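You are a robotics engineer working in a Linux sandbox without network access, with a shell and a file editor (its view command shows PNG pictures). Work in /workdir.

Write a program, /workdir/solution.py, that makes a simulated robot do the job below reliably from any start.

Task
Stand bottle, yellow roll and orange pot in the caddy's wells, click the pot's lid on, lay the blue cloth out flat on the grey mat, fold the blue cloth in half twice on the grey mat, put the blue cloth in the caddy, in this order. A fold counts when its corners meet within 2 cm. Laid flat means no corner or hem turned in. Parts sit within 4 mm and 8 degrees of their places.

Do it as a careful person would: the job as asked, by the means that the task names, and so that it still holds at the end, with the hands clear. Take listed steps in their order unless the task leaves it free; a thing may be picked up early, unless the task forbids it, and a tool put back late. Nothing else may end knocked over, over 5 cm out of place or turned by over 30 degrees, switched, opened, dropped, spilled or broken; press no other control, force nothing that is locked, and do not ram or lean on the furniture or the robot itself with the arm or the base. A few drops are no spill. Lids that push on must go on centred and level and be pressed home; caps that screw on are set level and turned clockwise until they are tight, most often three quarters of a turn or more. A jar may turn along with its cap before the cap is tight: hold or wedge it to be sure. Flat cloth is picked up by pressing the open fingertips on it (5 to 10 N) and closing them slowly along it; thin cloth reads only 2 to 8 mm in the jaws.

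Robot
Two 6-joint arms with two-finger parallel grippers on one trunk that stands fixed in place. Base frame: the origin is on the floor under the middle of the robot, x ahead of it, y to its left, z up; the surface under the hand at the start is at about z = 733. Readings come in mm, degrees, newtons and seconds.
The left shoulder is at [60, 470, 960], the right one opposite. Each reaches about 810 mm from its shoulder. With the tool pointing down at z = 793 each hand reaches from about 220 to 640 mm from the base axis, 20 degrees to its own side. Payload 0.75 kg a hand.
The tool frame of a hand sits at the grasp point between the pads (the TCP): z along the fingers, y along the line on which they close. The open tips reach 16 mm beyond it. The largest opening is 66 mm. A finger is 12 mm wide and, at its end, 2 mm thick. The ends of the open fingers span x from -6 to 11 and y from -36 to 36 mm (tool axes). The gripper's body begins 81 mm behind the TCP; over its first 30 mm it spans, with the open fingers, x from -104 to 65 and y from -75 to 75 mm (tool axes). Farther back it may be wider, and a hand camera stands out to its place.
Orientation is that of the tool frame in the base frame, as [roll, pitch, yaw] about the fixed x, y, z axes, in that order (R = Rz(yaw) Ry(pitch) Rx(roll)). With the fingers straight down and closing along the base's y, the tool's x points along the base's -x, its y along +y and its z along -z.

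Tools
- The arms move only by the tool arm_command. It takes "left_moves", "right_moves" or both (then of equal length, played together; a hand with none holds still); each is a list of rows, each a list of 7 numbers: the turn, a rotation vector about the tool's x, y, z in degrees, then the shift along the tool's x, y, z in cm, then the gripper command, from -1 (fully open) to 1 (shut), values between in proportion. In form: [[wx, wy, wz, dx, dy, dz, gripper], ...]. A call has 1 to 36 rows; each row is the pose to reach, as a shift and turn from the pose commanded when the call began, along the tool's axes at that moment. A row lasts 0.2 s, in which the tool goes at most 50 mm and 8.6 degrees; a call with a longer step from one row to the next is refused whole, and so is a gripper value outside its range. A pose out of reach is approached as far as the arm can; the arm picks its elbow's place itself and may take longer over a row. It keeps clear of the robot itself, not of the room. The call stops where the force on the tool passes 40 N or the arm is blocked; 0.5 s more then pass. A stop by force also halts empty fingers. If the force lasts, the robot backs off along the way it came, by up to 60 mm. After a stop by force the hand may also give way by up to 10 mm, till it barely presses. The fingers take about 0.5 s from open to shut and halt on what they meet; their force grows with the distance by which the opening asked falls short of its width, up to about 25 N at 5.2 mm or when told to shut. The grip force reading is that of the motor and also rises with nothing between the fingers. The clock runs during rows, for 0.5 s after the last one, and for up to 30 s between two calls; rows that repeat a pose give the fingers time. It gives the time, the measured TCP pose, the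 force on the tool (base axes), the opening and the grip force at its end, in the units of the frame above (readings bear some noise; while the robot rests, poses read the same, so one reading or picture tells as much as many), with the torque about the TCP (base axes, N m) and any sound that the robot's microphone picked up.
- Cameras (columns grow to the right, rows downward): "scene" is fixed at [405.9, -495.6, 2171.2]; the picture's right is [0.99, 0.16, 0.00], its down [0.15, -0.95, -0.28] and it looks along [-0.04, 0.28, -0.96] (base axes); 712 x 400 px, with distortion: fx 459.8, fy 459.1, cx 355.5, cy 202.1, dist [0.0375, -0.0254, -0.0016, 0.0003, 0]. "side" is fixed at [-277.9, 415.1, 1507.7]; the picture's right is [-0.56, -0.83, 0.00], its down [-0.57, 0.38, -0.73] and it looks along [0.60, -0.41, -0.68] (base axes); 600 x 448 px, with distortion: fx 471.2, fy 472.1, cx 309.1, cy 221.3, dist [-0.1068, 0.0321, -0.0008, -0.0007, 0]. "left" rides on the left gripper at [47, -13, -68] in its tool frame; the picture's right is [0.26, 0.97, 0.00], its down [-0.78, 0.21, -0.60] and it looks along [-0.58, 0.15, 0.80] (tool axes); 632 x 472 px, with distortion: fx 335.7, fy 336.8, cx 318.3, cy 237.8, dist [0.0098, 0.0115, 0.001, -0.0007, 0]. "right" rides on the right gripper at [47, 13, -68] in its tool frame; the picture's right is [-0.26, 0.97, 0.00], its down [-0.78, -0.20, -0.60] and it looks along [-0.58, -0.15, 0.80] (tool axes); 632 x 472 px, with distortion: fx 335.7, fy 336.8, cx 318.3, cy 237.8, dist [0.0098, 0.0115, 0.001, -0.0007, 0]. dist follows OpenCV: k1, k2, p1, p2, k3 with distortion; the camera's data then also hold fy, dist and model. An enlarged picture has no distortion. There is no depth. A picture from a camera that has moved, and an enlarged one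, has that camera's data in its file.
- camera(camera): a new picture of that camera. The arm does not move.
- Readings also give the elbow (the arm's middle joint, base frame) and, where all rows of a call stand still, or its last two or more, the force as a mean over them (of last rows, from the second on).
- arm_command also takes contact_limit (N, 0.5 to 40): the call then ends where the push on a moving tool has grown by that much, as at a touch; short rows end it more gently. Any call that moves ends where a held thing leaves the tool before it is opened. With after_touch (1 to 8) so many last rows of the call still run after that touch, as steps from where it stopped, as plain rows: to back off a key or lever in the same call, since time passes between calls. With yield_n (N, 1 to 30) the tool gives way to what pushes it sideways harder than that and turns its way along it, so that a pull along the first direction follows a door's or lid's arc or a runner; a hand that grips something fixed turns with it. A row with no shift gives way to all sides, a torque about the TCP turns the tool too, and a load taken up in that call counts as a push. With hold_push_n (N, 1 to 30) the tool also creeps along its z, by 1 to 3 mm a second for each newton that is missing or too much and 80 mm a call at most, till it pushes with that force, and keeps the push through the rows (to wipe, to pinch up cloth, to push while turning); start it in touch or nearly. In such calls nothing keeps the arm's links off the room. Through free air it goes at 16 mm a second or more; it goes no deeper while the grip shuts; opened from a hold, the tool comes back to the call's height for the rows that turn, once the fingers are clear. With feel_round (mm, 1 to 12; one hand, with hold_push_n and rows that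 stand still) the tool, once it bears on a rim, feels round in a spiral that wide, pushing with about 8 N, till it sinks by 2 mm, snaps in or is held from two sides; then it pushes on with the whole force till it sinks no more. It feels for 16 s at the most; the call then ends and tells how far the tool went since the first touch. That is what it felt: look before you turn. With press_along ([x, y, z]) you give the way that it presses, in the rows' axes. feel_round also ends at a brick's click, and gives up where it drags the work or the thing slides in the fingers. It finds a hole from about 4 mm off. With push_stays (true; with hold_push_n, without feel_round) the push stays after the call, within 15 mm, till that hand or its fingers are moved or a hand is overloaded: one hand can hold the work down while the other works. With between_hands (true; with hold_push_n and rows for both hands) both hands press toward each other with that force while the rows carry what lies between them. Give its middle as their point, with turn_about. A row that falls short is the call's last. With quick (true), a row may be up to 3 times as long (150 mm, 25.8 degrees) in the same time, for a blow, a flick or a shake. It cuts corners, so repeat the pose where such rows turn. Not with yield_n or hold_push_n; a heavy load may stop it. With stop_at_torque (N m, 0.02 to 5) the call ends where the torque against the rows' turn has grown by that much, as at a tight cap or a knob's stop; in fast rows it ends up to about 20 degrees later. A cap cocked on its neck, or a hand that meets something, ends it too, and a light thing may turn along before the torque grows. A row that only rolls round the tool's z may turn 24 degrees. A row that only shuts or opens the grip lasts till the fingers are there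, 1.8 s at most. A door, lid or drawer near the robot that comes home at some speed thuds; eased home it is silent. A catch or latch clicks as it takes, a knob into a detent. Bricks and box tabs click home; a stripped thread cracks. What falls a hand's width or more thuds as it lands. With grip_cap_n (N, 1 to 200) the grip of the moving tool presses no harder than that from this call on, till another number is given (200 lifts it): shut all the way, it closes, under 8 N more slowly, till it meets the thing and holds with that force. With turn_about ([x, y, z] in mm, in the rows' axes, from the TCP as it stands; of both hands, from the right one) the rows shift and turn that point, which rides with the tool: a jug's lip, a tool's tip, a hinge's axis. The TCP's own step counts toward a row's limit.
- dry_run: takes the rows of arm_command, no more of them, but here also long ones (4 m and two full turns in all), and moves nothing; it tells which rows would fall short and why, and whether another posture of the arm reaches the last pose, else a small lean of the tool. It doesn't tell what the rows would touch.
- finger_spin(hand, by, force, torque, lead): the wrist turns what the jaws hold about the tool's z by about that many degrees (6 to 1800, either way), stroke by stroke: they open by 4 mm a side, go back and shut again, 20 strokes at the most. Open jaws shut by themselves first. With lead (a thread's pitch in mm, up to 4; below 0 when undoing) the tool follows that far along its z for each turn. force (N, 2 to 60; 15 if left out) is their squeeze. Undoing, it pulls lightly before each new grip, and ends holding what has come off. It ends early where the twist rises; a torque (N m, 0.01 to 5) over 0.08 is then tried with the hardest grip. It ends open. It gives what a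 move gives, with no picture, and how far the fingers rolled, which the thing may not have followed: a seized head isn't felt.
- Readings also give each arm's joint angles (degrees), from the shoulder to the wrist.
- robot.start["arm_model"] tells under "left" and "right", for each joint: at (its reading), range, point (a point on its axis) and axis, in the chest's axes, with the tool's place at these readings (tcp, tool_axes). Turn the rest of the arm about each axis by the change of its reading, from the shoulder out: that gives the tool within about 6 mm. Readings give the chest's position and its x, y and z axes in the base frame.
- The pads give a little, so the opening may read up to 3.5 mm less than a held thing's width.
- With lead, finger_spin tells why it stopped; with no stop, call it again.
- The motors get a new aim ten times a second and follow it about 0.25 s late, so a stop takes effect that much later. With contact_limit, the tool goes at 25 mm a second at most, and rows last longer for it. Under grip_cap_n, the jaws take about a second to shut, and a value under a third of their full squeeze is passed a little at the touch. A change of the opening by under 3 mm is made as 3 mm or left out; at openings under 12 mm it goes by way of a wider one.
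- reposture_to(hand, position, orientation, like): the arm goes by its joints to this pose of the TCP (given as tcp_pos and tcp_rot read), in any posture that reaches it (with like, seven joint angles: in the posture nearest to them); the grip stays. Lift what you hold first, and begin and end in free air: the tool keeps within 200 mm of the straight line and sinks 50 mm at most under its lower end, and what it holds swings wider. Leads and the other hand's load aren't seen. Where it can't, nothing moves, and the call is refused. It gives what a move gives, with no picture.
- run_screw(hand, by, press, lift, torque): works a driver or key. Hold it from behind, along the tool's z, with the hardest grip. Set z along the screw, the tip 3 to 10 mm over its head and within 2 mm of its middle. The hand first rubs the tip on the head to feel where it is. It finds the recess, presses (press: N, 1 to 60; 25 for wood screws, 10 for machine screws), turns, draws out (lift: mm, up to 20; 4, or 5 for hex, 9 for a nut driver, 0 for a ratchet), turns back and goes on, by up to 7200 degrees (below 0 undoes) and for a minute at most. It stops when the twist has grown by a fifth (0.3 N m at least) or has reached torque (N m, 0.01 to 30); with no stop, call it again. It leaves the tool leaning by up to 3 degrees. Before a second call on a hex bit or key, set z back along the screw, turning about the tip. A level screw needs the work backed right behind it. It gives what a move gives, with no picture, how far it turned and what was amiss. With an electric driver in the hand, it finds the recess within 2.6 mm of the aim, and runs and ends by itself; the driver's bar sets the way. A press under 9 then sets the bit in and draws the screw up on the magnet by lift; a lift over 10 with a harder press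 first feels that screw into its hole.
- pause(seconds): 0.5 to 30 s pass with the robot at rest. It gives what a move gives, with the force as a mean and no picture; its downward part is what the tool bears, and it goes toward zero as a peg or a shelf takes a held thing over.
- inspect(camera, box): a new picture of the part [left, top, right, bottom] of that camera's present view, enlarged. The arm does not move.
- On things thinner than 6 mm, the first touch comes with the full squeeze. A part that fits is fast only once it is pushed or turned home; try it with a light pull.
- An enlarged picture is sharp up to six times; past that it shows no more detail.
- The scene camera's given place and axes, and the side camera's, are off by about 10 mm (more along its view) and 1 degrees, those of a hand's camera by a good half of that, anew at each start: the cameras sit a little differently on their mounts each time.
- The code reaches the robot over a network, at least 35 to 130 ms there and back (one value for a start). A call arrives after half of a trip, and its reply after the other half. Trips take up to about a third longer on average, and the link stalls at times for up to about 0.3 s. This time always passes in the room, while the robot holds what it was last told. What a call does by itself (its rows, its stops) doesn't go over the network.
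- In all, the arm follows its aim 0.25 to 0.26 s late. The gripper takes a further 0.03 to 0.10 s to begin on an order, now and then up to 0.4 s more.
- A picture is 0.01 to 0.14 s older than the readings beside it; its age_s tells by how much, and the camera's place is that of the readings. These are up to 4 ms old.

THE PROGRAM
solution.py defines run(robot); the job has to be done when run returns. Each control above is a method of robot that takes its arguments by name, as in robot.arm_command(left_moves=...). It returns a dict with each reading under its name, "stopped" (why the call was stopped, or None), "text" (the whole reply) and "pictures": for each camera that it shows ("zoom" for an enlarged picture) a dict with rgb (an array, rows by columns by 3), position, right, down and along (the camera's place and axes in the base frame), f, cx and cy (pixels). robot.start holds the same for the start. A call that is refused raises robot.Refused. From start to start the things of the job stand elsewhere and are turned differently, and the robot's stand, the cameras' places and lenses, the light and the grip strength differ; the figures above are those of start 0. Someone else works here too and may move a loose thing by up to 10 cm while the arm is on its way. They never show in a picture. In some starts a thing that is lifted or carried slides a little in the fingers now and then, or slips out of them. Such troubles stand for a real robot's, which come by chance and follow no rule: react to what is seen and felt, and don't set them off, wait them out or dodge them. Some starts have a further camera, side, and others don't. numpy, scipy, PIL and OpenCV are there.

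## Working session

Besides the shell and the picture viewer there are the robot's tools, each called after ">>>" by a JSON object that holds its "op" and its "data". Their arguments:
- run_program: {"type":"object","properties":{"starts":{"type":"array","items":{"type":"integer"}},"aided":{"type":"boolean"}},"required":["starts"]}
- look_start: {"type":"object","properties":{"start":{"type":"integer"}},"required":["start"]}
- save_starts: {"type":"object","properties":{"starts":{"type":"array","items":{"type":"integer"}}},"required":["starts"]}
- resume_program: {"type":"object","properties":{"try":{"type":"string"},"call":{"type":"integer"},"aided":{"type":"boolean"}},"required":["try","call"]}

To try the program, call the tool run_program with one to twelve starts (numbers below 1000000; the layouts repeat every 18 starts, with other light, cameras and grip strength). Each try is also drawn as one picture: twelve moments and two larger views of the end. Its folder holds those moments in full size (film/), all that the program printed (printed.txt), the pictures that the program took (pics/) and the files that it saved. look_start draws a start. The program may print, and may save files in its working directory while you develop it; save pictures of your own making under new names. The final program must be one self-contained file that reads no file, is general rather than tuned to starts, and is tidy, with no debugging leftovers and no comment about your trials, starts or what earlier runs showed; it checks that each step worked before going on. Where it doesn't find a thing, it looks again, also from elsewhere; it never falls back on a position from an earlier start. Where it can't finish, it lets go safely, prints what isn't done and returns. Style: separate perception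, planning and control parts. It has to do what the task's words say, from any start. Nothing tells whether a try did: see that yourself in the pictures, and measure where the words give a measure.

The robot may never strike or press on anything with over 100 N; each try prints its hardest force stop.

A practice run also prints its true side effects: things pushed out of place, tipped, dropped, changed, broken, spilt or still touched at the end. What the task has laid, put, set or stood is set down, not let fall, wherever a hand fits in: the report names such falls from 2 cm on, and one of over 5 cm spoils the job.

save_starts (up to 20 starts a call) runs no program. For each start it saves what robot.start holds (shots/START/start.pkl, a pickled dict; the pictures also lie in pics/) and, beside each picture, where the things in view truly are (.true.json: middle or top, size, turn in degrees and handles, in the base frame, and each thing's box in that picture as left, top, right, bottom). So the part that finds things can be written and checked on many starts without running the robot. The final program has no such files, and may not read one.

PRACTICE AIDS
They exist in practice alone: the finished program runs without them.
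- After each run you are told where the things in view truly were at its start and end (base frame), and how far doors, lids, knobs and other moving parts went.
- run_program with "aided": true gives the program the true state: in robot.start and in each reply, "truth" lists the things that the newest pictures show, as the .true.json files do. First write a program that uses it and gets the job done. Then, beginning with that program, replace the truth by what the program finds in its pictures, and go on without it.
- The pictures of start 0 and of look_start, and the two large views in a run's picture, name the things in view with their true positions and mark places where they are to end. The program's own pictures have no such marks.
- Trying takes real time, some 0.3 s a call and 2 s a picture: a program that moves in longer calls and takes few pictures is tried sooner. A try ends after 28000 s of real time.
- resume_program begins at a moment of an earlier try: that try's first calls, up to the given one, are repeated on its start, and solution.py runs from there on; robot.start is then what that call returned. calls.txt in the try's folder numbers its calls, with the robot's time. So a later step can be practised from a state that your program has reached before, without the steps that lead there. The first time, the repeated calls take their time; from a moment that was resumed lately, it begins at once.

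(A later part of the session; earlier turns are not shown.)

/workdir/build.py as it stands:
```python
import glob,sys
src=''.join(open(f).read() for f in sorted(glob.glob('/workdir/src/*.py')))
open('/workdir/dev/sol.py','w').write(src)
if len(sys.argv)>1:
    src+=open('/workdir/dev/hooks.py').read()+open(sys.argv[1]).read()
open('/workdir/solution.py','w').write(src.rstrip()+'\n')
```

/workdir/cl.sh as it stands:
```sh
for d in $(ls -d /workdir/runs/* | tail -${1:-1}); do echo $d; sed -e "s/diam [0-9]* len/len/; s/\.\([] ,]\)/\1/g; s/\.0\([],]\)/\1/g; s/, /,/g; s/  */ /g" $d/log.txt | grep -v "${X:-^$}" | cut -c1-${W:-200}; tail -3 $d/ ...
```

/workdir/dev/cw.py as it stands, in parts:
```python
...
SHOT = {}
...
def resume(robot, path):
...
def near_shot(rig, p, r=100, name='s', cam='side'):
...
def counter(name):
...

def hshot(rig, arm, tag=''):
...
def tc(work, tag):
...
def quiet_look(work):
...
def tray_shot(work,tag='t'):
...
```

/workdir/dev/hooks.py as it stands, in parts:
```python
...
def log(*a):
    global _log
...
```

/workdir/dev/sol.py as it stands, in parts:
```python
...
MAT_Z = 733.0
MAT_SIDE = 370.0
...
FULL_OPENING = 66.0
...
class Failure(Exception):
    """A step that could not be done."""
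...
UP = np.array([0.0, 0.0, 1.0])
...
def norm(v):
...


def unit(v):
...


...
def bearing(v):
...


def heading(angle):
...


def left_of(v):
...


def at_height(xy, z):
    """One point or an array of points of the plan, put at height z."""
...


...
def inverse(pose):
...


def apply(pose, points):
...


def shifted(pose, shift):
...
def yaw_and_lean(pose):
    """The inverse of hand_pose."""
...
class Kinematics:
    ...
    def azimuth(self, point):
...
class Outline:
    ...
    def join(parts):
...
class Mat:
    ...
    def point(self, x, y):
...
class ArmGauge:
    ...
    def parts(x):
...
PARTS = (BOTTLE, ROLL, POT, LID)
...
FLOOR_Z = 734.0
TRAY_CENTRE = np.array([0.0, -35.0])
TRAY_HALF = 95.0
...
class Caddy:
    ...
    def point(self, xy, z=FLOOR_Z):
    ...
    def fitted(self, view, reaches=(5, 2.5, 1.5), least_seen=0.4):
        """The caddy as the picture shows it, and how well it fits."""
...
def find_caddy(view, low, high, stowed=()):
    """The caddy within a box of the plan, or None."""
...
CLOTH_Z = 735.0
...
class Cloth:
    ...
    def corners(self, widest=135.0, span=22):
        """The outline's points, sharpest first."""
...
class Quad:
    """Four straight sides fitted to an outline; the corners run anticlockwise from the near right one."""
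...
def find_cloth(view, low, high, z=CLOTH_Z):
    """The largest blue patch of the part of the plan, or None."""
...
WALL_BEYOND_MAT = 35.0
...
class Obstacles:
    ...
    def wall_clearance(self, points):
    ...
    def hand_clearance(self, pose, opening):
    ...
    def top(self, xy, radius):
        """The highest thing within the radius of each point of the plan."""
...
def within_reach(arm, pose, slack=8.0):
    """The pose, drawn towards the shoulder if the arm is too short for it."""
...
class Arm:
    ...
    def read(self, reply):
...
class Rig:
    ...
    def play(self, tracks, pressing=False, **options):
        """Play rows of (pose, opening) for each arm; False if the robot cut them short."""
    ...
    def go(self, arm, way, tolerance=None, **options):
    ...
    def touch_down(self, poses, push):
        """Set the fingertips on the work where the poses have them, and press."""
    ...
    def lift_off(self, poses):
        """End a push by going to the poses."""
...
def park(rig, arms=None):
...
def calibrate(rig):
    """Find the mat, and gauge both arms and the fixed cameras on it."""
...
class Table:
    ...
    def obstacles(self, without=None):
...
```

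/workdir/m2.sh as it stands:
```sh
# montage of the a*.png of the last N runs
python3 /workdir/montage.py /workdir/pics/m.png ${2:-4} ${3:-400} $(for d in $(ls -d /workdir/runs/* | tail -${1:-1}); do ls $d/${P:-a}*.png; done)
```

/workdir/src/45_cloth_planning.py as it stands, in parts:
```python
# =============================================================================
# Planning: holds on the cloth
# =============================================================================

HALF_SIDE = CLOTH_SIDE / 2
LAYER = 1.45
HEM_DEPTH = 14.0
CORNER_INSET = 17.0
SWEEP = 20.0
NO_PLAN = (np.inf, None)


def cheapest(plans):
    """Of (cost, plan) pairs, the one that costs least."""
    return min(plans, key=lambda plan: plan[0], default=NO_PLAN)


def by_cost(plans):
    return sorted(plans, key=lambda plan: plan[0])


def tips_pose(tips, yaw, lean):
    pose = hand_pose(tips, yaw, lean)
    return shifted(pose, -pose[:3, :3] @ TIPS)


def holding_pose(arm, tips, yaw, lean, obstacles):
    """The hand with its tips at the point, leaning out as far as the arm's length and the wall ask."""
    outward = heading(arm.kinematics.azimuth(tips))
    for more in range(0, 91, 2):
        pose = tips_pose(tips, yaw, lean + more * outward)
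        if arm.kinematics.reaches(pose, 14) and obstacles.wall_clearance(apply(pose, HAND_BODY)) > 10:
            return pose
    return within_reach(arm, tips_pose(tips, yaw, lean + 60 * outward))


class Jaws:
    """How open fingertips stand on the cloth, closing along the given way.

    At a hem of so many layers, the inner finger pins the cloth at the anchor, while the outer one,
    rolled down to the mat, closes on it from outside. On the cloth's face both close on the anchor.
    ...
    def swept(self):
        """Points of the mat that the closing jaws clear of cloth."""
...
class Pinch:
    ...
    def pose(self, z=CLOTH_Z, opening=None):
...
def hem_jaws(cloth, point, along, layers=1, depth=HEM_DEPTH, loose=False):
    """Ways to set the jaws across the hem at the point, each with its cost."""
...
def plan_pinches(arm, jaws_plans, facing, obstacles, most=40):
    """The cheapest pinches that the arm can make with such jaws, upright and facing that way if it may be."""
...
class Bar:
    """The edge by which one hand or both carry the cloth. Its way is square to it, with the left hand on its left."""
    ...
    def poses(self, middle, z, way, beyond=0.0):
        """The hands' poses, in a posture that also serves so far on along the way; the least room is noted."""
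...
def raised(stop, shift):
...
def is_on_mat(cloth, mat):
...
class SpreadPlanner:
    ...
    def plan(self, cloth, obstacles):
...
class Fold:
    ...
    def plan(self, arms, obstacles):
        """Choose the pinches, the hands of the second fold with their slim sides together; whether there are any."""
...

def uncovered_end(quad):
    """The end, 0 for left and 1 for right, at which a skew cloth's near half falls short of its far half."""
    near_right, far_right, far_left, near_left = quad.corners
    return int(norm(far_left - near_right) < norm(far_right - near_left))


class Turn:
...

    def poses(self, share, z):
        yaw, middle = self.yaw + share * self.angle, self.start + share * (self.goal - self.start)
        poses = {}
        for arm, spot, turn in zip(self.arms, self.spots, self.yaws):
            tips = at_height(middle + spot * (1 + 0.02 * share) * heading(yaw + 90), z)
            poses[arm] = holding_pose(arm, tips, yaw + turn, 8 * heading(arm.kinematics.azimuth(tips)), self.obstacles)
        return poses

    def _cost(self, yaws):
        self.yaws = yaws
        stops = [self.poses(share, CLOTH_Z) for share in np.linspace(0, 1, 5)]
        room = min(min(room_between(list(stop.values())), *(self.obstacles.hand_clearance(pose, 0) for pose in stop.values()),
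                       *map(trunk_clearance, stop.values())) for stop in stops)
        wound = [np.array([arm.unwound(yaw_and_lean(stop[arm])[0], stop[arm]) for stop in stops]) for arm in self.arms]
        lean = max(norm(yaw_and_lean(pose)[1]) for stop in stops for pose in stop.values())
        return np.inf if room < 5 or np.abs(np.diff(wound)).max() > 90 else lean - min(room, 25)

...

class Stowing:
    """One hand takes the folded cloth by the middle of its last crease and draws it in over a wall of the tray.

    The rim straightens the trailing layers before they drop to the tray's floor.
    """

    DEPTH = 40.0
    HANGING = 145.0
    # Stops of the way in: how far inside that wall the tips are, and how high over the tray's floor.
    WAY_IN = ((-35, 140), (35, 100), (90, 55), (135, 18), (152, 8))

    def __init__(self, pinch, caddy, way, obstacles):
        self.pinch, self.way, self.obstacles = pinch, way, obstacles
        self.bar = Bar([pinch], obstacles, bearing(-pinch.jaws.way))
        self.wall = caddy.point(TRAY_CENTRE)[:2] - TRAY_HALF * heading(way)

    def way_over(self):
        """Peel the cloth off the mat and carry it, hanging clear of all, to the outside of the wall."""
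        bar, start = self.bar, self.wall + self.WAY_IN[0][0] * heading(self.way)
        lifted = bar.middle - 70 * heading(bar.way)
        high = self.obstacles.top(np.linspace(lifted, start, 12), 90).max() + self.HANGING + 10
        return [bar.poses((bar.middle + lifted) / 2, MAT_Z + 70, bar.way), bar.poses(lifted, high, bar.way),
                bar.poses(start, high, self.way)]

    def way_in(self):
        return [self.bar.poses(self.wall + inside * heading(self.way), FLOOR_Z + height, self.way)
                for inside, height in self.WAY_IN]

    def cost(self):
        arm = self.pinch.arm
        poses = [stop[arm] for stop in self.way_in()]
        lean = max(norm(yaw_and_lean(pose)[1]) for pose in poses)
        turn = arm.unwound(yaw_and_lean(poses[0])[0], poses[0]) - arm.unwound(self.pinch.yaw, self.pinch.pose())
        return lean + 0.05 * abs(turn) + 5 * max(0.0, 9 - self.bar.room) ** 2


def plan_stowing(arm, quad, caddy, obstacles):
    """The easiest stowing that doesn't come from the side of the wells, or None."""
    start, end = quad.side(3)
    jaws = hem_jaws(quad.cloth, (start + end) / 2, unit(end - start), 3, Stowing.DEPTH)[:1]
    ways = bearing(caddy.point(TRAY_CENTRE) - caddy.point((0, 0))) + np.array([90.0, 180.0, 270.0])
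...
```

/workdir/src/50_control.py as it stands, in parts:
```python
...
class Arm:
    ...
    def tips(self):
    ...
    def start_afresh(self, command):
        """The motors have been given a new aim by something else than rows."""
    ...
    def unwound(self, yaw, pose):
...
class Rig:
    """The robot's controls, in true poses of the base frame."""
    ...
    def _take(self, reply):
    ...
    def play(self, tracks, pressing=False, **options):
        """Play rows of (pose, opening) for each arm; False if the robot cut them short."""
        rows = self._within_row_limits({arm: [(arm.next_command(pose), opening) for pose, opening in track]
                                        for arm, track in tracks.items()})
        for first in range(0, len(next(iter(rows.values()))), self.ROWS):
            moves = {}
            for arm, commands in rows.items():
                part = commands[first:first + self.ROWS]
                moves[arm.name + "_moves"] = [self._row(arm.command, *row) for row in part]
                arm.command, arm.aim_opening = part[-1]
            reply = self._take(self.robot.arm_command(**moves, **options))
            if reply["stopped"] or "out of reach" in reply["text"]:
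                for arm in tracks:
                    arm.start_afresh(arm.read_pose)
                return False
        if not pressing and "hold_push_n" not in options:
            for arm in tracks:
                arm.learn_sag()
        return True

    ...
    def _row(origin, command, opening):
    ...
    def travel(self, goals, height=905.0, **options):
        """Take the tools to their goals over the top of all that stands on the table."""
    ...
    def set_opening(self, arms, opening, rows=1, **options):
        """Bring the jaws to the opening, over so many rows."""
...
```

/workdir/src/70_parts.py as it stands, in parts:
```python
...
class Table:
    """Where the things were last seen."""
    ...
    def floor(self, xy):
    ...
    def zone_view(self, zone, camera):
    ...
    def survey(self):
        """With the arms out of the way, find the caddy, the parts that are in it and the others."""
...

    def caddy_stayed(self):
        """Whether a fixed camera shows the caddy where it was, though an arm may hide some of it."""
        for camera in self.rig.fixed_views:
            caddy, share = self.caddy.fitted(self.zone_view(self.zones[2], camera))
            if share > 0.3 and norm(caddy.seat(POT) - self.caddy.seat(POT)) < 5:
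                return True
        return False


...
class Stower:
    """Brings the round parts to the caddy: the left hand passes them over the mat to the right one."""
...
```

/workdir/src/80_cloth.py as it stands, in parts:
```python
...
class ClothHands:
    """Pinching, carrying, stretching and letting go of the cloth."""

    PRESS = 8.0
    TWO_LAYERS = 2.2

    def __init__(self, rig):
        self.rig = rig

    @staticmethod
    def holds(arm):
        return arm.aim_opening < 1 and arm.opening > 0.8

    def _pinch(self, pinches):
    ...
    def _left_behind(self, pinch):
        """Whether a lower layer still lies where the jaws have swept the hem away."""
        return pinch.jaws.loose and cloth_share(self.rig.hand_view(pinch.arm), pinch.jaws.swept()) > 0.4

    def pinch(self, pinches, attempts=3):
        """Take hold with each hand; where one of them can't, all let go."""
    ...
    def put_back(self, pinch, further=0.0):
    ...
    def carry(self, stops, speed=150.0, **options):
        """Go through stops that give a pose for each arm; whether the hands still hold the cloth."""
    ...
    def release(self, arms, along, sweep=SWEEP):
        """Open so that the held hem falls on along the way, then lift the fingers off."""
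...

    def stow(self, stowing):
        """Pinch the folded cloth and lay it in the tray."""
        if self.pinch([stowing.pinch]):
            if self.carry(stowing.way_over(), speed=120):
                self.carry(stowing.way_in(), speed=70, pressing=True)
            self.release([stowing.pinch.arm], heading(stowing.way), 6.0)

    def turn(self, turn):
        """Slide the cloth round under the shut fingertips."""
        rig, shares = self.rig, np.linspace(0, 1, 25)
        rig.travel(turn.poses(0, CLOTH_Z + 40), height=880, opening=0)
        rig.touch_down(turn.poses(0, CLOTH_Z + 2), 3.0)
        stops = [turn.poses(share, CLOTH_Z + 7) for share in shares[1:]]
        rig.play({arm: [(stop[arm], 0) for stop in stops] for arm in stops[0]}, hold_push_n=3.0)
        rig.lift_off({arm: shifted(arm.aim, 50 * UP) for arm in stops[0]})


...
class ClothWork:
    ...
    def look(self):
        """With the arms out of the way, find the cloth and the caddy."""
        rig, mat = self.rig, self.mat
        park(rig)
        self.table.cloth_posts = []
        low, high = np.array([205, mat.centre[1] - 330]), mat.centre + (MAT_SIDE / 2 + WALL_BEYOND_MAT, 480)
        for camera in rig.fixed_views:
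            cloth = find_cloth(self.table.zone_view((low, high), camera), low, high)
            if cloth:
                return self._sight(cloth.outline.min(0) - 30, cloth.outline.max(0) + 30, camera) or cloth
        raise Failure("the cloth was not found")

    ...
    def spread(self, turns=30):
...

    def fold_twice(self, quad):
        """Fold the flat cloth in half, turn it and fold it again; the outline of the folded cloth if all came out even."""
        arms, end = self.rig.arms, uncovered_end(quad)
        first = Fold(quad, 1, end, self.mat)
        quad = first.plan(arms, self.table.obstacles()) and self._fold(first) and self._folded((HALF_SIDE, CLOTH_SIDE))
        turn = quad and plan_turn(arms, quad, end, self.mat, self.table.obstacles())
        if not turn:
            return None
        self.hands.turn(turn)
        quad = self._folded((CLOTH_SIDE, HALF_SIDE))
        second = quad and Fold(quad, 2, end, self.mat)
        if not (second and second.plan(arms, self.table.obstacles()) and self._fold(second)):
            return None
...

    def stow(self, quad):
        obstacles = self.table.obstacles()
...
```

>>> {"op": "resume_program", "data": {"try": "060_start2", "call": 655, "aided": true}}

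```text
start 2: the program ran to its end; ended at 857 s after 22 calls; force stops 0; side effects: none; picture: runs/065_start2/film.png
truly, at the start (base frame, mm): caddy middle [476.0, -285.0, 745.0], turned 93.0 degrees; small cleaner bottle middle [351.0, 305.0, 782.0], turned 11.0 degrees; bag roll middle [495.0, 275.0, 772.0], turned 150.0 degrees; shard pot middle [299.0, 460.0, 760.0], turned 9.0 degrees; shard pot lid middle [477.0, 379.0, 743.0], turned 96.0 degrees; blue cloth middle [643.0, 373.0, 747.0], its own corners [[682.0, 446.0, 731.0], [636.0, 381.0, 731.0], [554.0, 298.0, 731.0], [687.0, 349.0, 731.0]], 20% lying open; grey mat top [475.0, 29.0, 733.0], turned -90.0 degrees; caddy top [511.0, -283.0, 734.0], turned 93.0 degrees
truly, at the end (base frame, mm): caddy middle [476.0, -283.0, 745.0], turned 92.0 degrees; small cleaner bottle middle [381.0, -357.0, 786.0], turned 50.0 degrees; bag roll middle [376.0, -209.0, 776.0], turned 84.0 degrees; shard pot middle [377.0, -281.0, 764.0], turned -44.0 degrees; shard pot lid middle [377.0, -281.0, 801.0], turned 94.0 degrees; blue cloth middle [515.0, -287.0, 738.0], its own corners [[430.0, -222.0, 741.0], [436.0, -220.0, 740.0], [451.0, -227.0, 740.0], [466.0, -210.0, 736.0]], 27% lying open; grey mat top [475.0, 29.0, 733.0], turned -90.0 degrees; caddy top [511.0, -282.0, 734.0], turned 92.0 degrees; blue tablet carton middle [268.0, -555.0, 738.0], turned 3.0 degrees
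truly, parts that move: white order box left lid wing turns from 90 (shut) to 0 (open) degrees: 0 at the start, 0 to 0 on the way, 0 at the end; white order box left back ear turns from 90 (shut) to 0 (open) degrees: 0 at the start, 0 to 0 on the way, 0 at the end
```

>>> {"op": "resume_program", "data": {"try": "060_start2", "call": 655, "aided": true}}

```text
start 2: the program ran to its end; ended at 853 s after 18 calls; force stops 0; side effects: none; picture: runs/066_start2/film.png
truly, at the start (base frame, mm): caddy middle [476.0, -285.0, 745.0], turned 93.0 degrees; small cleaner bottle middle [351.0, 305.0, 782.0], turned 11.0 degrees; bag roll middle [495.0, 275.0, 772.0], turned 150.0 degrees; shard pot middle [299.0, 460.0, 760.0], turned 9.0 degrees; shard pot lid middle [477.0, 379.0, 743.0], turned 96.0 degrees; blue cloth middle [643.0, 373.0, 747.0], its own corners [[682.0, 446.0, 731.0], [636.0, 381.0, 731.0], [554.0, 298.0, 731.0], [687.0, 349.0, 731.0]], 20% lying open; grey mat top [475.0, 29.0, 733.0], turned -90.0 degrees; caddy top [511.0, -283.0, 734.0], turned 93.0 degrees
truly, at the end (base frame, mm): caddy middle [476.0, -283.0, 745.0], turned 92.0 degrees; small cleaner bottle middle [381.0, -357.0, 786.0], turned 50.0 degrees; bag roll middle [376.0, -209.0, 776.0], turned 84.0 degrees; shard pot middle [377.0, -281.0, 764.0], turned -44.0 degrees; shard pot lid middle [377.0, -281.0, 801.0], turned 94.0 degrees; blue cloth middle [458.0, -249.0, 756.0], its own corners [[483.0, -300.0, 735.0], [521.0, -206.0, 741.0], [519.0, -218.0, 749.0], [470.0, -349.0, 735.0]], 21% lying open; grey mat top [475.0, 29.0, 733.0], turned -90.0 degrees; caddy top [511.0, -282.0, 734.0], turned 92.0 degrees
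truly, parts that move: white order box left lid wing turns from 90 (shut) to 0 (open) degrees: 0 at the start, 0 to 0 on the way, 0 at the end; white order box left back ear turns from 90 (shut) to 0 (open) degrees: 0 at the start, 0 to 0 on the way, 0 at the end
```

```bash
cd /workdir; X="LOOK" bash cl.sh 2; bash m2.sh 2 4 380
```

```text
/workdir/runs/065_start2
variant 0 {}
lay 271.97428368118904 26.767487707054542
 ._pinch r3 y92 l0 -> 8.2 [ 1 -2 13]
 pinched [[468,63,738],[461,66,740],[458,59,742],[471,55,739]]
 hung [[430,-155,796],[450,-163,788],[449,-143,807],[464,-149,788]]
TRAY [ 6 22 38 17 32 23] [[63,80,9],[65,74,8],[58,59,8],[74,44,4]]
/workdir/runs/066_start2
variant 1 {'way': 92.0}
lay 92.0 29.429990154317316
 ._pinch r3 y92 l0 -> 8.7 [-2 -3 12]
 pinched [[466,65,738],[459,68,740],[462,59,743],[470,57,739]]
 hung [[483,-335,743],[558,-401,832],[567,-411,845],[456,-371,749]]
TRAY [102 91 51 15 152 141] [[-17,30,3],[76,-12,9],[64,-9,17],[-65,45,3]]
```

View /workdir/pics/m.png

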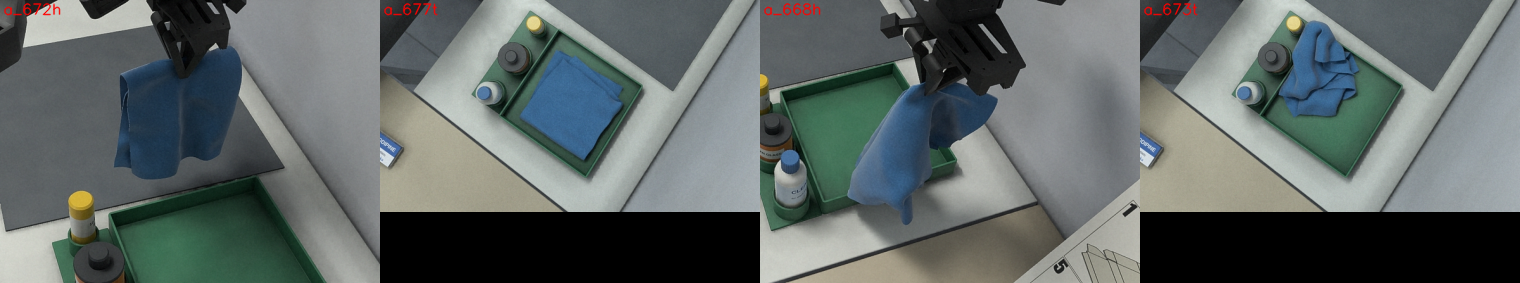

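```bash
cd /workdir; cat > dev/e48.py <<'E'
exec(open('/workdir/dev/cw.py').read())
def run(robot):
    rig,mat,table,work=resume(robot,'/workdir/runs/060_start2/fold2.pkl'); a=rig.right; h=work.hands
    q=quiet_look(work); SHOT.pop('im'); SHOT['folding']=1; k=counter('e48'); ob=table.obstacles()
    way,op,off=[(0,62,(0,0)),(90,62,(0,0)),(-45,62,(15,15)),(0,45,(20,20))][k%4]; log('variant',way,op,off)
    c=q.corners.mean(0); yaw0=bearing(q.corners[1]-q.corners[0]); spot=c+off
    p=plan_pinches(a,[(0,Jaws(spot,heading(yaw0+way),op))],a.kinematics.azimuth(at_height(c,0)),ob,1)[0][1]
    h.pinch([p],1); tc(work,'pinched')
    rig.go(a,p.pose(850,0),speed=80,rest=3); near_shot(rig,a.tips-(0,0,20),100,'h'); tc(work,('hung',a.opening))
    t=table.caddy.point(TRAY_CENTRE)[:2]+off; dy=(bearing(table.caddy.pose[:2,0])-yaw0+45)%90-45
    T=lambda z: holding_pose(a,at_height(t,z),p.yaw+dy,np.zeros(2),ob)
    rig.go(a,[p.pose(920,0),T(920),T(800)],speed=120,rest=2); tc(work,('over',a.opening))
    rig.go(a,T(755),speed=40,rest=2); near_shot(rig,a.tips,100,'l')
    rig.touch_down({a:T(737)},3.0); tc(work,('down',a.opening))
    rig.play({a:[(a.aim,w) for w in np.linspace(0,op,12)]},hold_push_n=3.0); rig.lift_off({a:T(800)})
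    park(rig); tray_shot(work)
E
python3 build.py dev/e48.py
```

```text
(no output)
```

>>> {"op": "resume_program", "data": {"try": "060_start2", "call": 655, "aided": true}}

```text
start 2: the program ran to its end; ended at 860 s after 27 calls; force stops 0; side effects: none; picture: runs/067_start2/film.png
truly, at the start (base frame, mm): caddy middle [476.0, -285.0, 745.0], turned 93.0 degrees; small cleaner bottle middle [351.0, 305.0, 782.0], turned 11.0 degrees; bag roll middle [495.0, 275.0, 772.0], turned 150.0 degrees; shard pot middle [299.0, 460.0, 760.0], turned 9.0 degrees; shard pot lid middle [477.0, 379.0, 743.0], turned 96.0 degrees; blue cloth middle [643.0, 373.0, 747.0], its own corners [[682.0, 446.0, 731.0], [636.0, 381.0, 731.0], [554.0, 298.0, 731.0], [687.0, 349.0, 731.0]], 20% lying open; grey mat top [475.0, 29.0, 733.0], turned -90.0 degrees; caddy top [511.0, -283.0, 734.0], turned 93.0 degrees
truly, at the end (base frame, mm): caddy middle [476.0, -283.0, 745.0], turned 92.0 degrees; small cleaner bottle middle [381.0, -357.0, 786.0], turned 50.0 degrees; bag roll middle [376.0, -209.0, 776.0], turned 84.0 degrees; shard pot middle [377.0, -281.0, 764.0], turned -44.0 degrees; shard pot lid middle [377.0, -281.0, 801.0], turned 94.0 degrees; blue cloth middle [521.0, -286.0, 750.0], its own corners [[523.0, -221.0, 735.0], [541.0, -308.0, 735.0], [535.0, -209.0, 735.0], [525.0, -223.0, 735.0]], 17% lying open; grey mat top [475.0, 29.0, 733.0], turned -90.0 degrees; caddy top [511.0, -282.0, 734.0], turned 92.0 degrees
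truly, parts that move: white order box left lid wing turns from 90 (shut) to 0 (open) degrees: 0 at the start, 0 to 0 on the way, 0 at the end
```

>>> {"op": "resume_program", "data": {"try": "060_start2", "call": 655, "aided": true}}

```text
start 2: the program ran to its end; ended at 862 s after 28 calls; force stops 0; side effects: none; picture: runs/068_start2/film.png
truly, at the start (base frame, mm): caddy middle [476.0, -285.0, 745.0], turned 93.0 degrees; small cleaner bottle middle [351.0, 305.0, 782.0], turned 11.0 degrees; bag roll middle [495.0, 275.0, 772.0], turned 150.0 degrees; shard pot middle [299.0, 460.0, 760.0], turned 9.0 degrees; shard pot lid middle [477.0, 379.0, 743.0], turned 96.0 degrees; blue cloth middle [643.0, 373.0, 747.0], its own corners [[682.0, 446.0, 731.0], [636.0, 381.0, 731.0], [554.0, 298.0, 731.0], [687.0, 349.0, 731.0]], 20% lying open; grey mat top [475.0, 29.0, 733.0], turned -90.0 degrees; caddy top [511.0, -283.0, 734.0], turned 93.0 degrees
truly, at the end (base frame, mm): caddy middle [476.0, -283.0, 745.0], turned 92.0 degrees; small cleaner bottle middle [381.0, -357.0, 786.0], turned 50.0 degrees; bag roll middle [376.0, -209.0, 776.0], turned 84.0 degrees; shard pot middle [377.0, -281.0, 764.0], turned -44.0 degrees; shard pot lid middle [377.0, -281.0, 801.0], turned 94.0 degrees; blue cloth middle [514.0, -288.0, 748.0], its own corners [[586.0, -258.0, 736.0], [579.0, -271.0, 735.0], [574.0, -216.0, 736.0], [573.0, -224.0, 735.0]], 20% lying open; grey mat top [475.0, 29.0, 733.0], turned -90.0 degrees; caddy top [511.0, -282.0, 734.0], turned 92.0 degrees
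truly, parts that move: white order box left lid wing turns from 90 (shut) to 0 (open) degrees: 0 at the start, 0 to 0 on the way, 0 at the end
```

```bash
cd /workdir; X="LOOK" bash cl.sh 2; bash m2.sh 2 3 380
```

```text
/workdir/runs/067_start2
variant 0 62 (0,0)
 ._pinch r0 y90 l0 -> 8.5 [-1 2 15]
 pinched [[451,59,739],[454,65,741],[447,48,741],[453,50,739]]
 ('hung',8.5) [[408,42,765],[434,12,739],[417,43,789],[406,37,770]]
 ('over',8.5) [[533,-223,735],[541,-308,739],[542,-218,754],[531,-227,736]]
 ('down',8.7) [[529,-222,735],[542,-308,736],[536,-212,735],[531,-224,735]]
TRAY [89 17 3 99 86 17] [[61,-13,3],[-27,-28,3],[72,-25,3],[59,-15,3]]
/workdir/runs/068_start2
variant 90 62 (0,0)
 ._pinch r0 y0 l0 -> 8.7 [-1 -1 13]
 pinched [[461,47,739],[453,50,740],[451,39,741],[462,35,739]]
 ('hung',6.6) [[461,-1,784],[448,-1,775],[452,6,798],[461,-7,800]]
 ('over',6.6) [[593,-269,746],[580,-268,738],[584,-262,760],[593,-276,762]]
 ('down',6.6) [[588,-263,737],[580,-274,735],[570,-224,741],[578,-238,735]]
TRAY [15 44 36 55 47 8] [[22,-75,4],[9,-67,3],[64,-64,4],[56,-63,3]]
```

View /workdir/pics/m.png

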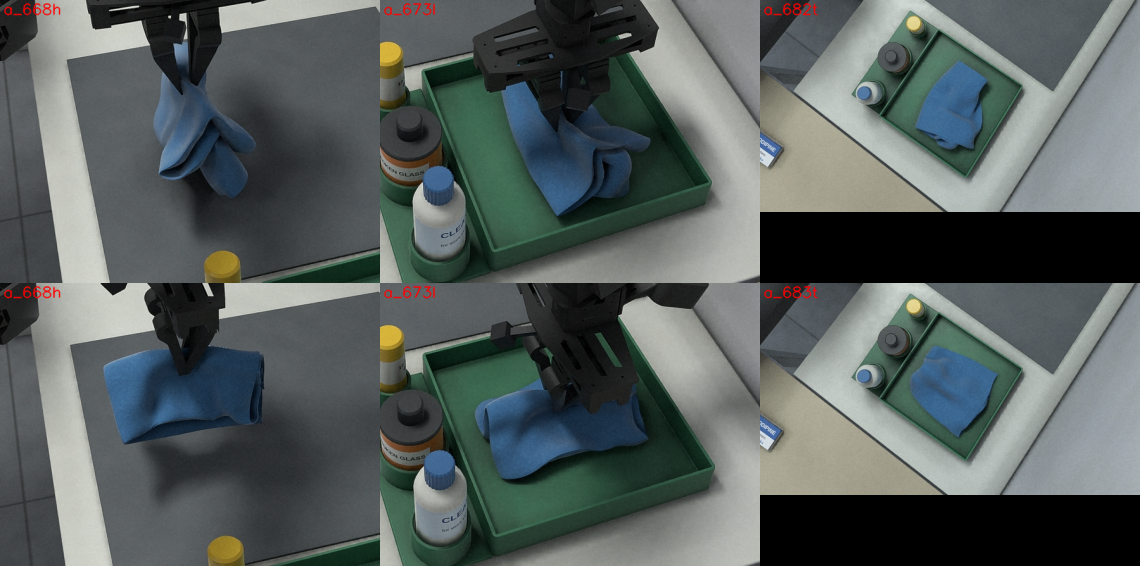

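```bash
cd /workdir; cat > dev/e49.py <<'E'
exec(open('/workdir/dev/cw.py').read())
def run(robot):
    rig,mat,table,work=resume(robot,'/workdir/runs/060_start2/fold2.pkl'); a=rig.right; h=work.hands
    q=quiet_look(work); SHOT.pop('im'); SHOT['folding']=1; k=counter('e49'); ob=table.obstacles()
    ci,depth,layers=[(0,32,3),(2,36,3),(0,24,3),(2,46,3)][k%4]; log('variant',ci,depth,layers)
    c=q.corners.mean(0); inw=unit(c-q.corners[ci])
    j=hem_jaws(q.cloth,q.corners[ci],left_of(inw),layers,depth,ci==2)[:1]
    p=plan_pinches(a,j,a.kinematics.azimuth(at_height(c,0)),ob,1)[0][1]
    h.pinch([p]); tc(work,'pinched'); hshot(rig,a,'p')
    w0=bearing(table.caddy.point((0,0))-table.caddy.point(TRAY_CENTRE)); way=w0+45
    bar=Bar([p],ob,bearing(-inw)); t=table.caddy.point(TRAY_CENTRE)[:2]; P=lambda s,z: bar.poses(t+s*heading(way),FLOOR_Z+z,way)
    h.carry([bar.poses(bar.middle+30*inw,MAT_Z+70,bar.way),bar.poses(bar.middle+90*inw,950,bar.way),P(-150,216)],speed=120)
    near_shot(rig,a.tips-(0,0,50),120,'h'); tc(work,('hung',a.opening))
    h.carry([P(-150,195),P(-70,150),P(0,85)],speed=70,pressing=True); near_shot(rig,at_height(t,780),150,'l'); tc(work,('half',a.opening))
    h.carry([P(50,40),P(78,16),P(92,8)],speed=70,pressing=True); h.release([a],heading(way),6.0)
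    park(rig); tray_shot(work)
E
python3 build.py dev/e49.py
```

```text
(no output)
```

>>> {"op": "resume_program", "data": {"try": "060_start2", "call": 655, "aided": true}}

```text
start 2: the program ran to its end; ended at 851 s after 22 calls; force stops 0; side effects: none; picture: runs/069_start2/film.png
truly, at the start (base frame, mm): caddy middle [476.0, -285.0, 745.0], turned 93.0 degrees; small cleaner bottle middle [351.0, 305.0, 782.0], turned 11.0 degrees; bag roll middle [495.0, 275.0, 772.0], turned 150.0 degrees; shard pot middle [299.0, 460.0, 760.0], turned 9.0 degrees; shard pot lid middle [477.0, 379.0, 743.0], turned 96.0 degrees; blue cloth middle [643.0, 373.0, 747.0], its own corners [[682.0, 446.0, 731.0], [636.0, 381.0, 731.0], [554.0, 298.0, 731.0], [687.0, 349.0, 731.0]], 20% lying open; grey mat top [475.0, 29.0, 733.0], turned -90.0 degrees; caddy top [511.0, -283.0, 734.0], turned 93.0 degrees
truly, at the end (base frame, mm): caddy middle [476.0, -283.0, 745.0], turned 92.0 degrees; small cleaner bottle middle [381.0, -357.0, 786.0], turned 50.0 degrees; bag roll middle [376.0, -209.0, 776.0], turned 84.0 degrees; shard pot middle [377.0, -281.0, 764.0], turned -44.0 degrees; shard pot lid middle [377.0, -281.0, 801.0], turned 94.0 degrees; blue cloth middle [507.0, -281.0, 738.0], its own corners [[577.0, -210.0, 740.0], [566.0, -204.0, 742.0], [568.0, -208.0, 745.0], [578.0, -213.0, 740.0]], 26% lying open; grey mat top [475.0, 29.0, 733.0], turned -90.0 degrees; caddy top [511.0, -282.0, 734.0], turned 92.0 degrees
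truly, parts that move: white order box left lid wing turns from 90 (shut) to 0 (open) degrees: 0 at the start, 0 to 0 on the way, 0 at the end; white order box left back ear turns from 90 (shut) to 0 (open) degrees: 0 at the start, 0 to 0 on the way, 0 at the end; white order box left side turns from 90 (shut) to 0 (open) degrees: 0 at the start, 0 to 0 on the way, 0 at the end; white order box lid flap turns from 90 (shut) to 0 (open) degrees: 0 at the start, 0 to 0 on the way, 0 at the end; white order box lid turns from 90 (shut) to 0 (open) degrees: -0 at the start, -0 to -0 on the way, -0 at the end
```

>>> {"op": "resume_program", "data": {"try": "060_start2", "call": 655, "aided": true}}

```text
start 2: the program crashed; ended at 821 s after 3 calls; force stops 0; side effects: none; picture: runs/070_start2/film.png
truly, at the start (base frame, mm): caddy middle [476.0, -285.0, 745.0], turned 93.0 degrees; small cleaner bottle middle [351.0, 305.0, 782.0], turned 11.0 degrees; bag roll middle [495.0, 275.0, 772.0], turned 150.0 degrees; shard pot middle [299.0, 460.0, 760.0], turned 9.0 degrees; shard pot lid middle [477.0, 379.0, 743.0], turned 96.0 degrees; blue cloth middle [643.0, 373.0, 747.0], its own corners [[682.0, 446.0, 731.0], [636.0, 381.0, 731.0], [554.0, 298.0, 731.0], [687.0, 349.0, 731.0]], 20% lying open; grey mat top [475.0, 29.0, 733.0], turned -90.0 degrees; caddy top [511.0, -283.0, 734.0], turned 93.0 degrees
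truly, at the end (base frame, mm): caddy middle [476.0, -283.0, 745.0], turned 92.0 degrees; small cleaner bottle middle [381.0, -357.0, 786.0], turned 50.0 degrees; bag roll middle [376.0, -209.0, 776.0], turned 84.0 degrees; shard pot middle [377.0, -281.0, 764.0], turned -44.0 degrees; shard pot lid middle [377.0, -281.0, 801.0], turned 94.0 degrees; blue cloth middle [389.0, -12.0, 738.0], its own corners [[459.0, 59.0, 739.0], [452.0, 62.0, 740.0], [458.0, 52.0, 743.0], [462.0, 51.0, 739.0]], 26% lying open; grey mat top [475.0, 29.0, 733.0], turned -90.0 degrees; caddy top [511.0, -282.0, 734.0], turned 92.0 degrees; blue tablet carton middle [268.0, -555.0, 738.0], turned 3.0 degrees
Traceback (most recent call last):
  File "solution.py", line 2657, in run
    p=plan_pinches(a,j,a.kinematics.azimuth(at_height(c,0)),ob,1)[0][1]
      ~~~~~~~~~~~~~~~~~~~~~~~~~~~~~~~~~~~~~~~~~~~~~~~~~~~~~~~~~~~^^^
IndexError: list index out of range
```

```bash
cd /workdir; X="LOOK" bash cl.sh 2; bash m2.sh 2 4 380
```

```text
/workdir/runs/069_start2
variant 0 32 3
 ._pinch r3 y135 l0 -> 3.7 [-2 -1 16]
 pinched [[458,55,739],[451,59,740],[456,49,743],[461,47,739]]
 ('hung',3.7) [[626,-182,768],[618,-177,772],[624,-176,779],[629,-184,772]]
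 ('half',3.7) [[627,-160,747],[616,-158,746],[620,-155,750],[629,-164,749]]
TRAY [13 10 3 5 15 12] [[70,-67,8],[76,-57,10],[72,-58,13],[67,-68,8]]
/workdir/runs/070_start2
variant 2 36 3
    p=plan_pinches(a,j,a.kinematics.azimuth(at_height(c,0)),ob,1)[0][1]
      ~~~~~~~~~~~~~~~~~~~~~~~~~~~~~~~~~~~~~~~~~~~~~~~~~~~~~~~~~~~^^^
IndexError: list index out of rangels: cannot access '/workdir/runs/070_start2/a*.png': No such file or directory
```

View /workdir/pics/m.png

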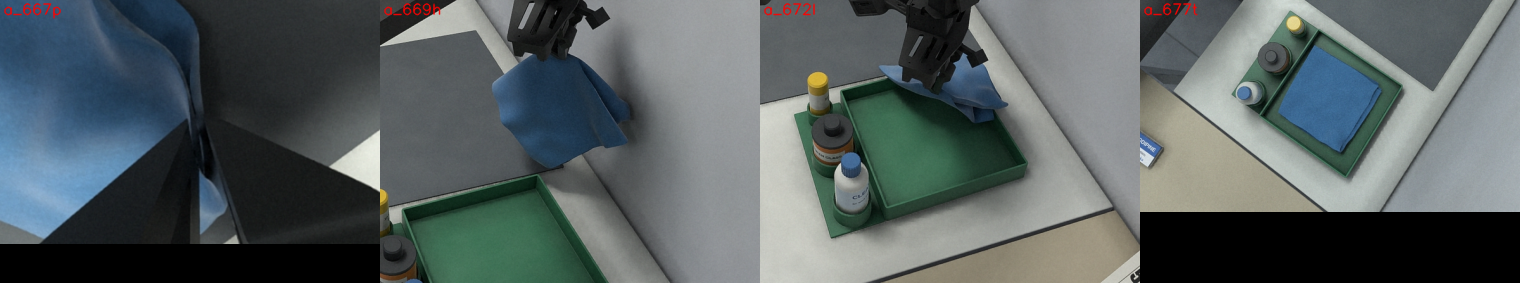

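```bash
cd /workdir; cp -r src src_bak4; python3 - <<'E'
p='src/45_cloth_planning.py'; s=open(p).read()
i=s.index('class Stowing')
s=s[:i]+'''class Stowing:
    """One hand takes the folded cloth by the corner where all layers join, and draws it in over a corner of the tray.

    The layers line up as they trail, and the rims open out the side corners.
    """

    DEPTH = 32.0
    HANGING = 195.0
    # Stops of the way in: how far beyond the tray's middle the tips are, and how high over its floor.
    WAY_IN = ((-150, 195), (-70, 150), (0, 85), (50, 40), (78, 16), (92, 8))

    def __init__(self, pinch, caddy, way, obstacles):
        self.pinch, self.way, self.obstacles = pinch, way, obstacles
        self.bar = Bar([pinch], obstacles, bearing(-pinch.jaws.way))
        self.places = [caddy.point(TRAY_CENTRE, FLOOR_Z + height) + at_height(beyond * heading(way), 0)
                       for beyond, height in self.WAY_IN]

    def way_over(self):
        """Peel the cloth off the mat and carry it, hanging clear of all, to the outside of the tray."""
        bar, inward, start = self.bar, self.pinch.jaws.way, self.places[0][:2]
        high = self.obstacles.top(np.linspace(bar.middle + 90 * inward, start, 12), 60).max() + self.HANGING
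        return [bar.poses(bar.middle + 30 * inward, MAT_Z + 70, bar.way), bar.poses(bar.middle + 90 * inward, high, bar.way),
                bar.poses(start, high, self.way)]

    def way_in(self):
        return [self.bar.poses(place[:2], place[2], self.way) for place in self.places]

    def cost(self):
        arm = self.pinch.arm
        poses = [stop[arm] for stop in self.way_in()]
        lean = max(norm(yaw_and_lean(pose)[1]) for pose in poses)
        turn = arm.unwound(yaw_and_lean(poses[0])[0], poses[0]) - arm.unwound(self.pinch.yaw, self.pinch.pose())
        cramped = max(0.0, 9 - self.bar.room) ** 2 + max(0.0, 7 - self.obstacles.wall_clearance(self.places[0][None]) / 10)
        return lean + 0.05 * abs(turn) + 0.03 * norm(self.places[0][:2] - self.bar.middle) + 5 * cramped


def plan_stowing(arm, quad, end, caddy, obstacles):
    """The easiest stowing that doesn't come from the side of the wells, or None."""
    corner = quad.corners[3 * end]
    jaws = hem_jaws(quad.cloth, corner, left_of(unit(quad.corners.mean(0) - corner)), 3, Stowing.DEPTH)[:1]
    wells = bearing(caddy.point((0, 0)) - caddy.point(TRAY_CENTRE))
    pinches = plan_pinches(arm, jaws, arm.kinematics.azimuth(at_height(corner, 0)), obstacles)
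    each_way_round = {pinch.yaw: (cost, pinch) for cost, pinch in reversed(pinches)}.values()
    plans = [(cost, Stowing(pinch, caddy, wells + turn, obstacles)) for cost, pinch in each_way_round for turn in (45, -45)]
    return cheapest((cost + plan.cost(), plan) for cost, plan in plans)[1]


def overhang(cloth, caddy):
    """How far the cloth's outline goes beyond the tray's floor."""
    return np.abs(apply(inverse(caddy.pose), at_height(cloth.outline, 0))[:, :2] - TRAY_CENTRE).max() - TRAY_HALF


def plan_centring(arm, cloth, caddy, obstacles):
    """Stops on which the shut fingertips slide the cloth to the middle of the tray, or None."""
    spots = at_height(np.linspace(cloth.centre, caddy.point(TRAY_CENTRE)[:2], 10), CLOTH_Z)
    ways = [[holding_pose(arm, spot, arm.kinematics.azimuth(spot) + turn, np.zeros(2), obstacles) for spot in spots]
            for turn in range(-90, 91, 30)]
    lack, way = cheapest((-min(obstacles.hand_clearance(pose, 0) for pose in way), way) for way in ways)
    return [{arm: pose} for pose in way] if lack < -3 else None


'''
s=s.replace('''    def poses(self, share, z):
        yaw, middle''','''    def poses(self, share):
        yaw, middle''').replace("* heading(yaw + 90), z)\n            poses[arm] = holding_pose","* heading(yaw + 90), CLOTH_Z)\n            poses[arm] = holding_pose").replace("stops = [self.poses(share, CLOTH_Z) for share in np.linspace(0, 1, 5)]","stops = self.stops(5)")
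s=s.replace('''    def _cost(self, yaws):''','''    def stops(self, count=25):
        return [self.poses(share) for share in np.linspace(0, 1, count)]

    def _cost(self, yaws):''')
open(p,'w').write(s)

p='src/80_cloth.py'; s=open(p).read()
s=s.replace("    TWO_LAYERS = 2.2\n","").replace("pinch.jaws.swept()) > 0.4","pinch.jaws.swept()) > 0.2")
i=s.index('    def stow(self, stowing):'); j=s.index('# =====',i)
s=s[:i]+'''    def stow(self, stowing):
        """Take the pinched cloth to the tray and lay it down there."""
        if self.carry(stowing.way_over(), speed=120):
            self.carry(stowing.way_in(), speed=70, pressing=True)
        self.release([stowing.pinch.arm], heading(stowing.way), 6.0)

    def slide(self, stops):
        """Slide the cloth along under the shut fingertips."""
        rig, arms = self.rig, list(stops[0])
        rig.travel(raised(stops[0], 40 * UP), height=880, opening=0)
        rig.touch_down(raised(stops[0], 2 * UP), 3.0)
        rig.play({arm: [(shifted(stop[arm], 7 * UP), 0) for stop in stops[1:]] for arm in arms}, hold_push_n=3.0)
        rig.lift_off({arm: shifted(arm.aim, 50 * UP) for arm in arms})


'''+s[j:]
s=s.replace('''        rig, mat = self.rig, self.mat
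        park(rig)
        self.table.cloth_posts = []
        low, high = np.array([205, mat.centre[1] - 330]), mat.centre + (MAT_SIDE / 2 + WALL_BEYOND_MAT, 480)
        for camera in rig.fixed_views:
            cloth = find_cloth(self.table.zone_view((low, high), camera), low, high)''','''        rig, mat, table = self.rig, self.mat, self.table
        park(rig)
        table.cloth_posts = []
        table.follow_caddy()
        low = np.array([205, table.caddy.point(TRAY_CENTRE)[1] - 160])
        high = mat.centre + (MAT_SIDE / 2 + WALL_BEYOND_MAT, 480)
        for camera in rig.fixed_views:
            cloth = find_cloth(table.zone_view((low, high), camera), low, high)''')
s=s.replace('''    def fold_twice(self, quad):
        """Fold the flat cloth in half, turn it and fold it again; the outline of the folded cloth if all came out even."""
        arms, end = self.rig.arms, uncovered_end(quad)
''','''    def fold_twice(self, quad, end):
        """Fold the flat cloth in half, turn it and fold it again; the outline of the folded cloth if all came out even."""
        arms = self.rig.arms
''').replace("self.hands.turn(turn)","self.hands.slide(turn.stops())")
i=s.index('    def stow(self, quad):')
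s=s[:i]+'''    def stow(self, quad, end):
        """Lay the folded cloth in the tray; whether it lies wholly inside and is still folded."""
        table, hands, arm = self.table, self.hands, self.rig.right
        for _ in range(5):
            if overhang(quad.cloth, table.caddy) < 60:
                stops = plan_centring(arm, quad.cloth, table.caddy, table.obstacles())
                if stops:
                    hands.slide(stops)
            else:
                stowing = plan_stowing(arm, quad, end, table.caddy, table.obstacles())
                if not (stowing and is_on_mat(quad.cloth, self.mat)):
                    return False
                if hands.pinch([stowing.pinch]):
                    if table.caddy_stayed():
                        hands.stow(stowing)
                    else:
                        hands.put_back(stowing.pinch)
            quad = Quad(self.look())
            if not is_packed(quad):
                return False
            if overhang(quad.cloth, table.caddy) < 1:
                return True
        return False

    def pack(self, rounds=6):
        """Spread, fold and stow the cloth, beginning anew whenever a step comes out badly."""
        for _ in range(rounds):
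            quad = self.spread()
            end = uncovered_end(quad)
            quad = self.fold_twice(quad, end)
            if quad and self.stow(quad, end):
                return
            print("The cloth is not neatly folded; spreading it again")
        raise Failure("the cloth would not stay neatly folded")


'''
open(p,'w').write(s)
p='src/45_cloth_planning.py'; s=open(p).read()
s=s.replace('''def uncovered_end(quad):''','''def is_packed(quad):
    """Whether the outline is still that of the twice folded cloth, after it has been handled."""
    return 0.21 < quad.cloth.spread < 0.3 and quad.blunt.max() < 18 and quad.waviness < 14


def uncovered_end(quad):''')
open(p,'w').write(s)

p='src/70_parts.py'; s=open(p).read()
s=s.replace('''    def caddy_stayed(self):''','''    def follow_caddy(self):
        """With the arms out of the way, keep up with the caddy's place, though the cloth may cover some of it."""
        view = self.zone_view(self.zones[2], "scene")
        caddy, share = self.caddy.fitted(view)
        self.caddy = caddy if share > 0.6 else find_caddy(view, *self.zones[2], self.stowed) or self.caddy

    def caddy_stayed(self):''')
open(p,'w').write(s)

p='src/50_control.py'; s=open(p).read()
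s=s.replace('''            moves = {}
            for arm, commands in rows.items():
                part = commands[first:first + self.ROWS]
                moves[arm.name + "_moves"] = [self._row(arm.command, *row) for row in part]
                arm.command, arm.aim_opening = part[-1]
            reply = self._take(self.robot.arm_command(**moves, **options))
''','''            parts = {arm: commands[first:first + self.ROWS] for arm, commands in rows.items()}
            moves = {arm.name + "_moves": [self._row(arm.command, *row) for row in part] for arm, part in parts.items()}
            reply = self._take(self.robot.arm_command(**moves, **options))
            for arm, part in parts.items():
                arm.command, arm.aim_opening = part[-1]
''')
open(p,'w').write(s)
open('src/90_job.py','w').write('''# =============================================================================
# The job
# =============================================================================

def let_go(rig):
    """Set down whatever the hands hold where it is, and take them away."""
    for arm in rig.arms:
        arm.start_afresh(arm.command)
        if ClothHands.holds(arm):
            down = shifted(arm.aim, UP * (CLOTH_Z + 5 - arm.tips[2]))
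            rig.go(arm, within_reach(arm, down), speed=60, contact_limit=12)
            rig.set_opening([arm], min(arm.opening + 25, FULL_OPENING), pressing=True)
    park(rig)


def pack_caddy(rig, undone):
    """Do the steps in their order, striking each off the list once it is seen to be done."""
    table = Table(rig, calibrate(rig))
    stower = Stower(rig, table)
    table.survey()
    for part in PARTS:
        stower.stow(part)
        undone.remove(part.name)
    ClothWork(rig, table).pack()
    undone.remove("cloth")
    table.survey()
    for part in PARTS:
        undone.append(part.name)
        stower.stow(part)
        undone.remove(part.name)


def run(robot):
    rig, undone = Rig(robot), [part.name for part in PARTS] + ["cloth"]
    try:
        pack_caddy(rig, undone)
        print("The caddy is packed")
    except Exception as trouble:
        print(f"Stopped: {trouble}. Not in the caddy as asked: {', '.join(undone)}")
        try:
            let_go(rig)
        except robot.Refused as refusal:
            print(f"The hands could not be taken away: {refusal}")
''')
E
python3 build.py; cat dev/t40.py
```

```text
import sys,pickle,time; sys.path.insert(0,'/workdir/dev')
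from layouts import *; from sol import *
np.set_printoptions(precision=0,suppress=True)
def setup(s):
    class R: start=pickle.load(open(f'/workdir/shots/{s}/start.pkl','rb'))
    rig=Rig(R); m,c,y=layouts()[s]; mat=Mat(m,0.0); table=Table(rig,mat); table.caddy=Caddy(plan_pose(c,y,TABLE_Z),PARTS); return rig,mat,table
def rect(c,hx,hy,yaw=0): return Cloth(apply(plan_pose(c,yaw),at_height(rectangle(hx,hy),0))[:,:2])
def ps(P): return P and ' '.join('%d/%d'%(round(wrap(p.yaw)),p.lean) for p in P)
if __name__=='__main__':
  for s in map(int,sys.argv[1:]):
    rig,mat,table=setup(s); ob=table.obstacles(); c=flat_place(mat); t=time.time(); out=[s,mat.centre]
    cl=rect(c,146.5,146.5); pl=SpreadPlanner(rig.arms,mat); pl.cloth,pl.obstacles=cl,ob
    for st in (0,1): pl.stalled=st; l=pl._by_side(); out+=['| lay',l and ps(l.pinches)]
    f=Fold(Quad(cl),1,0,mat); f.plan(rig.arms,ob); out+=['| f1',ps(f.pinches)]
    for end in (0,1):
        tn=plan_turn(rig.arms,Quad(rect(f.target.mean(0)+(-72,0),72,146.5)),end,mat,ob); out+=['| t',tn and (int(tn.goal[1]),tn.yaws,round(tn._cost(tn.yaws)))]
        if tn: ok=tn
    g=Fold(Quad(rect(ok.goal,146.5,73)),2,0,mat); g.plan(rig.arms,ob); out+=['| f2',ps(g.pinches)]
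    l=plan_stowing(rig.right,Quad(rect(g.target.mean(0)-72*g.across,74,74)),table.caddy,ob); out+=['| st',l and (ps(l.pinches),round(wrap(bearing(l.along)-layouts()[s][2])),round(wrap(l.way-bearing(l.along))))]
    print(*out,'%.1f'%(time.time()-t),flush=True)
```

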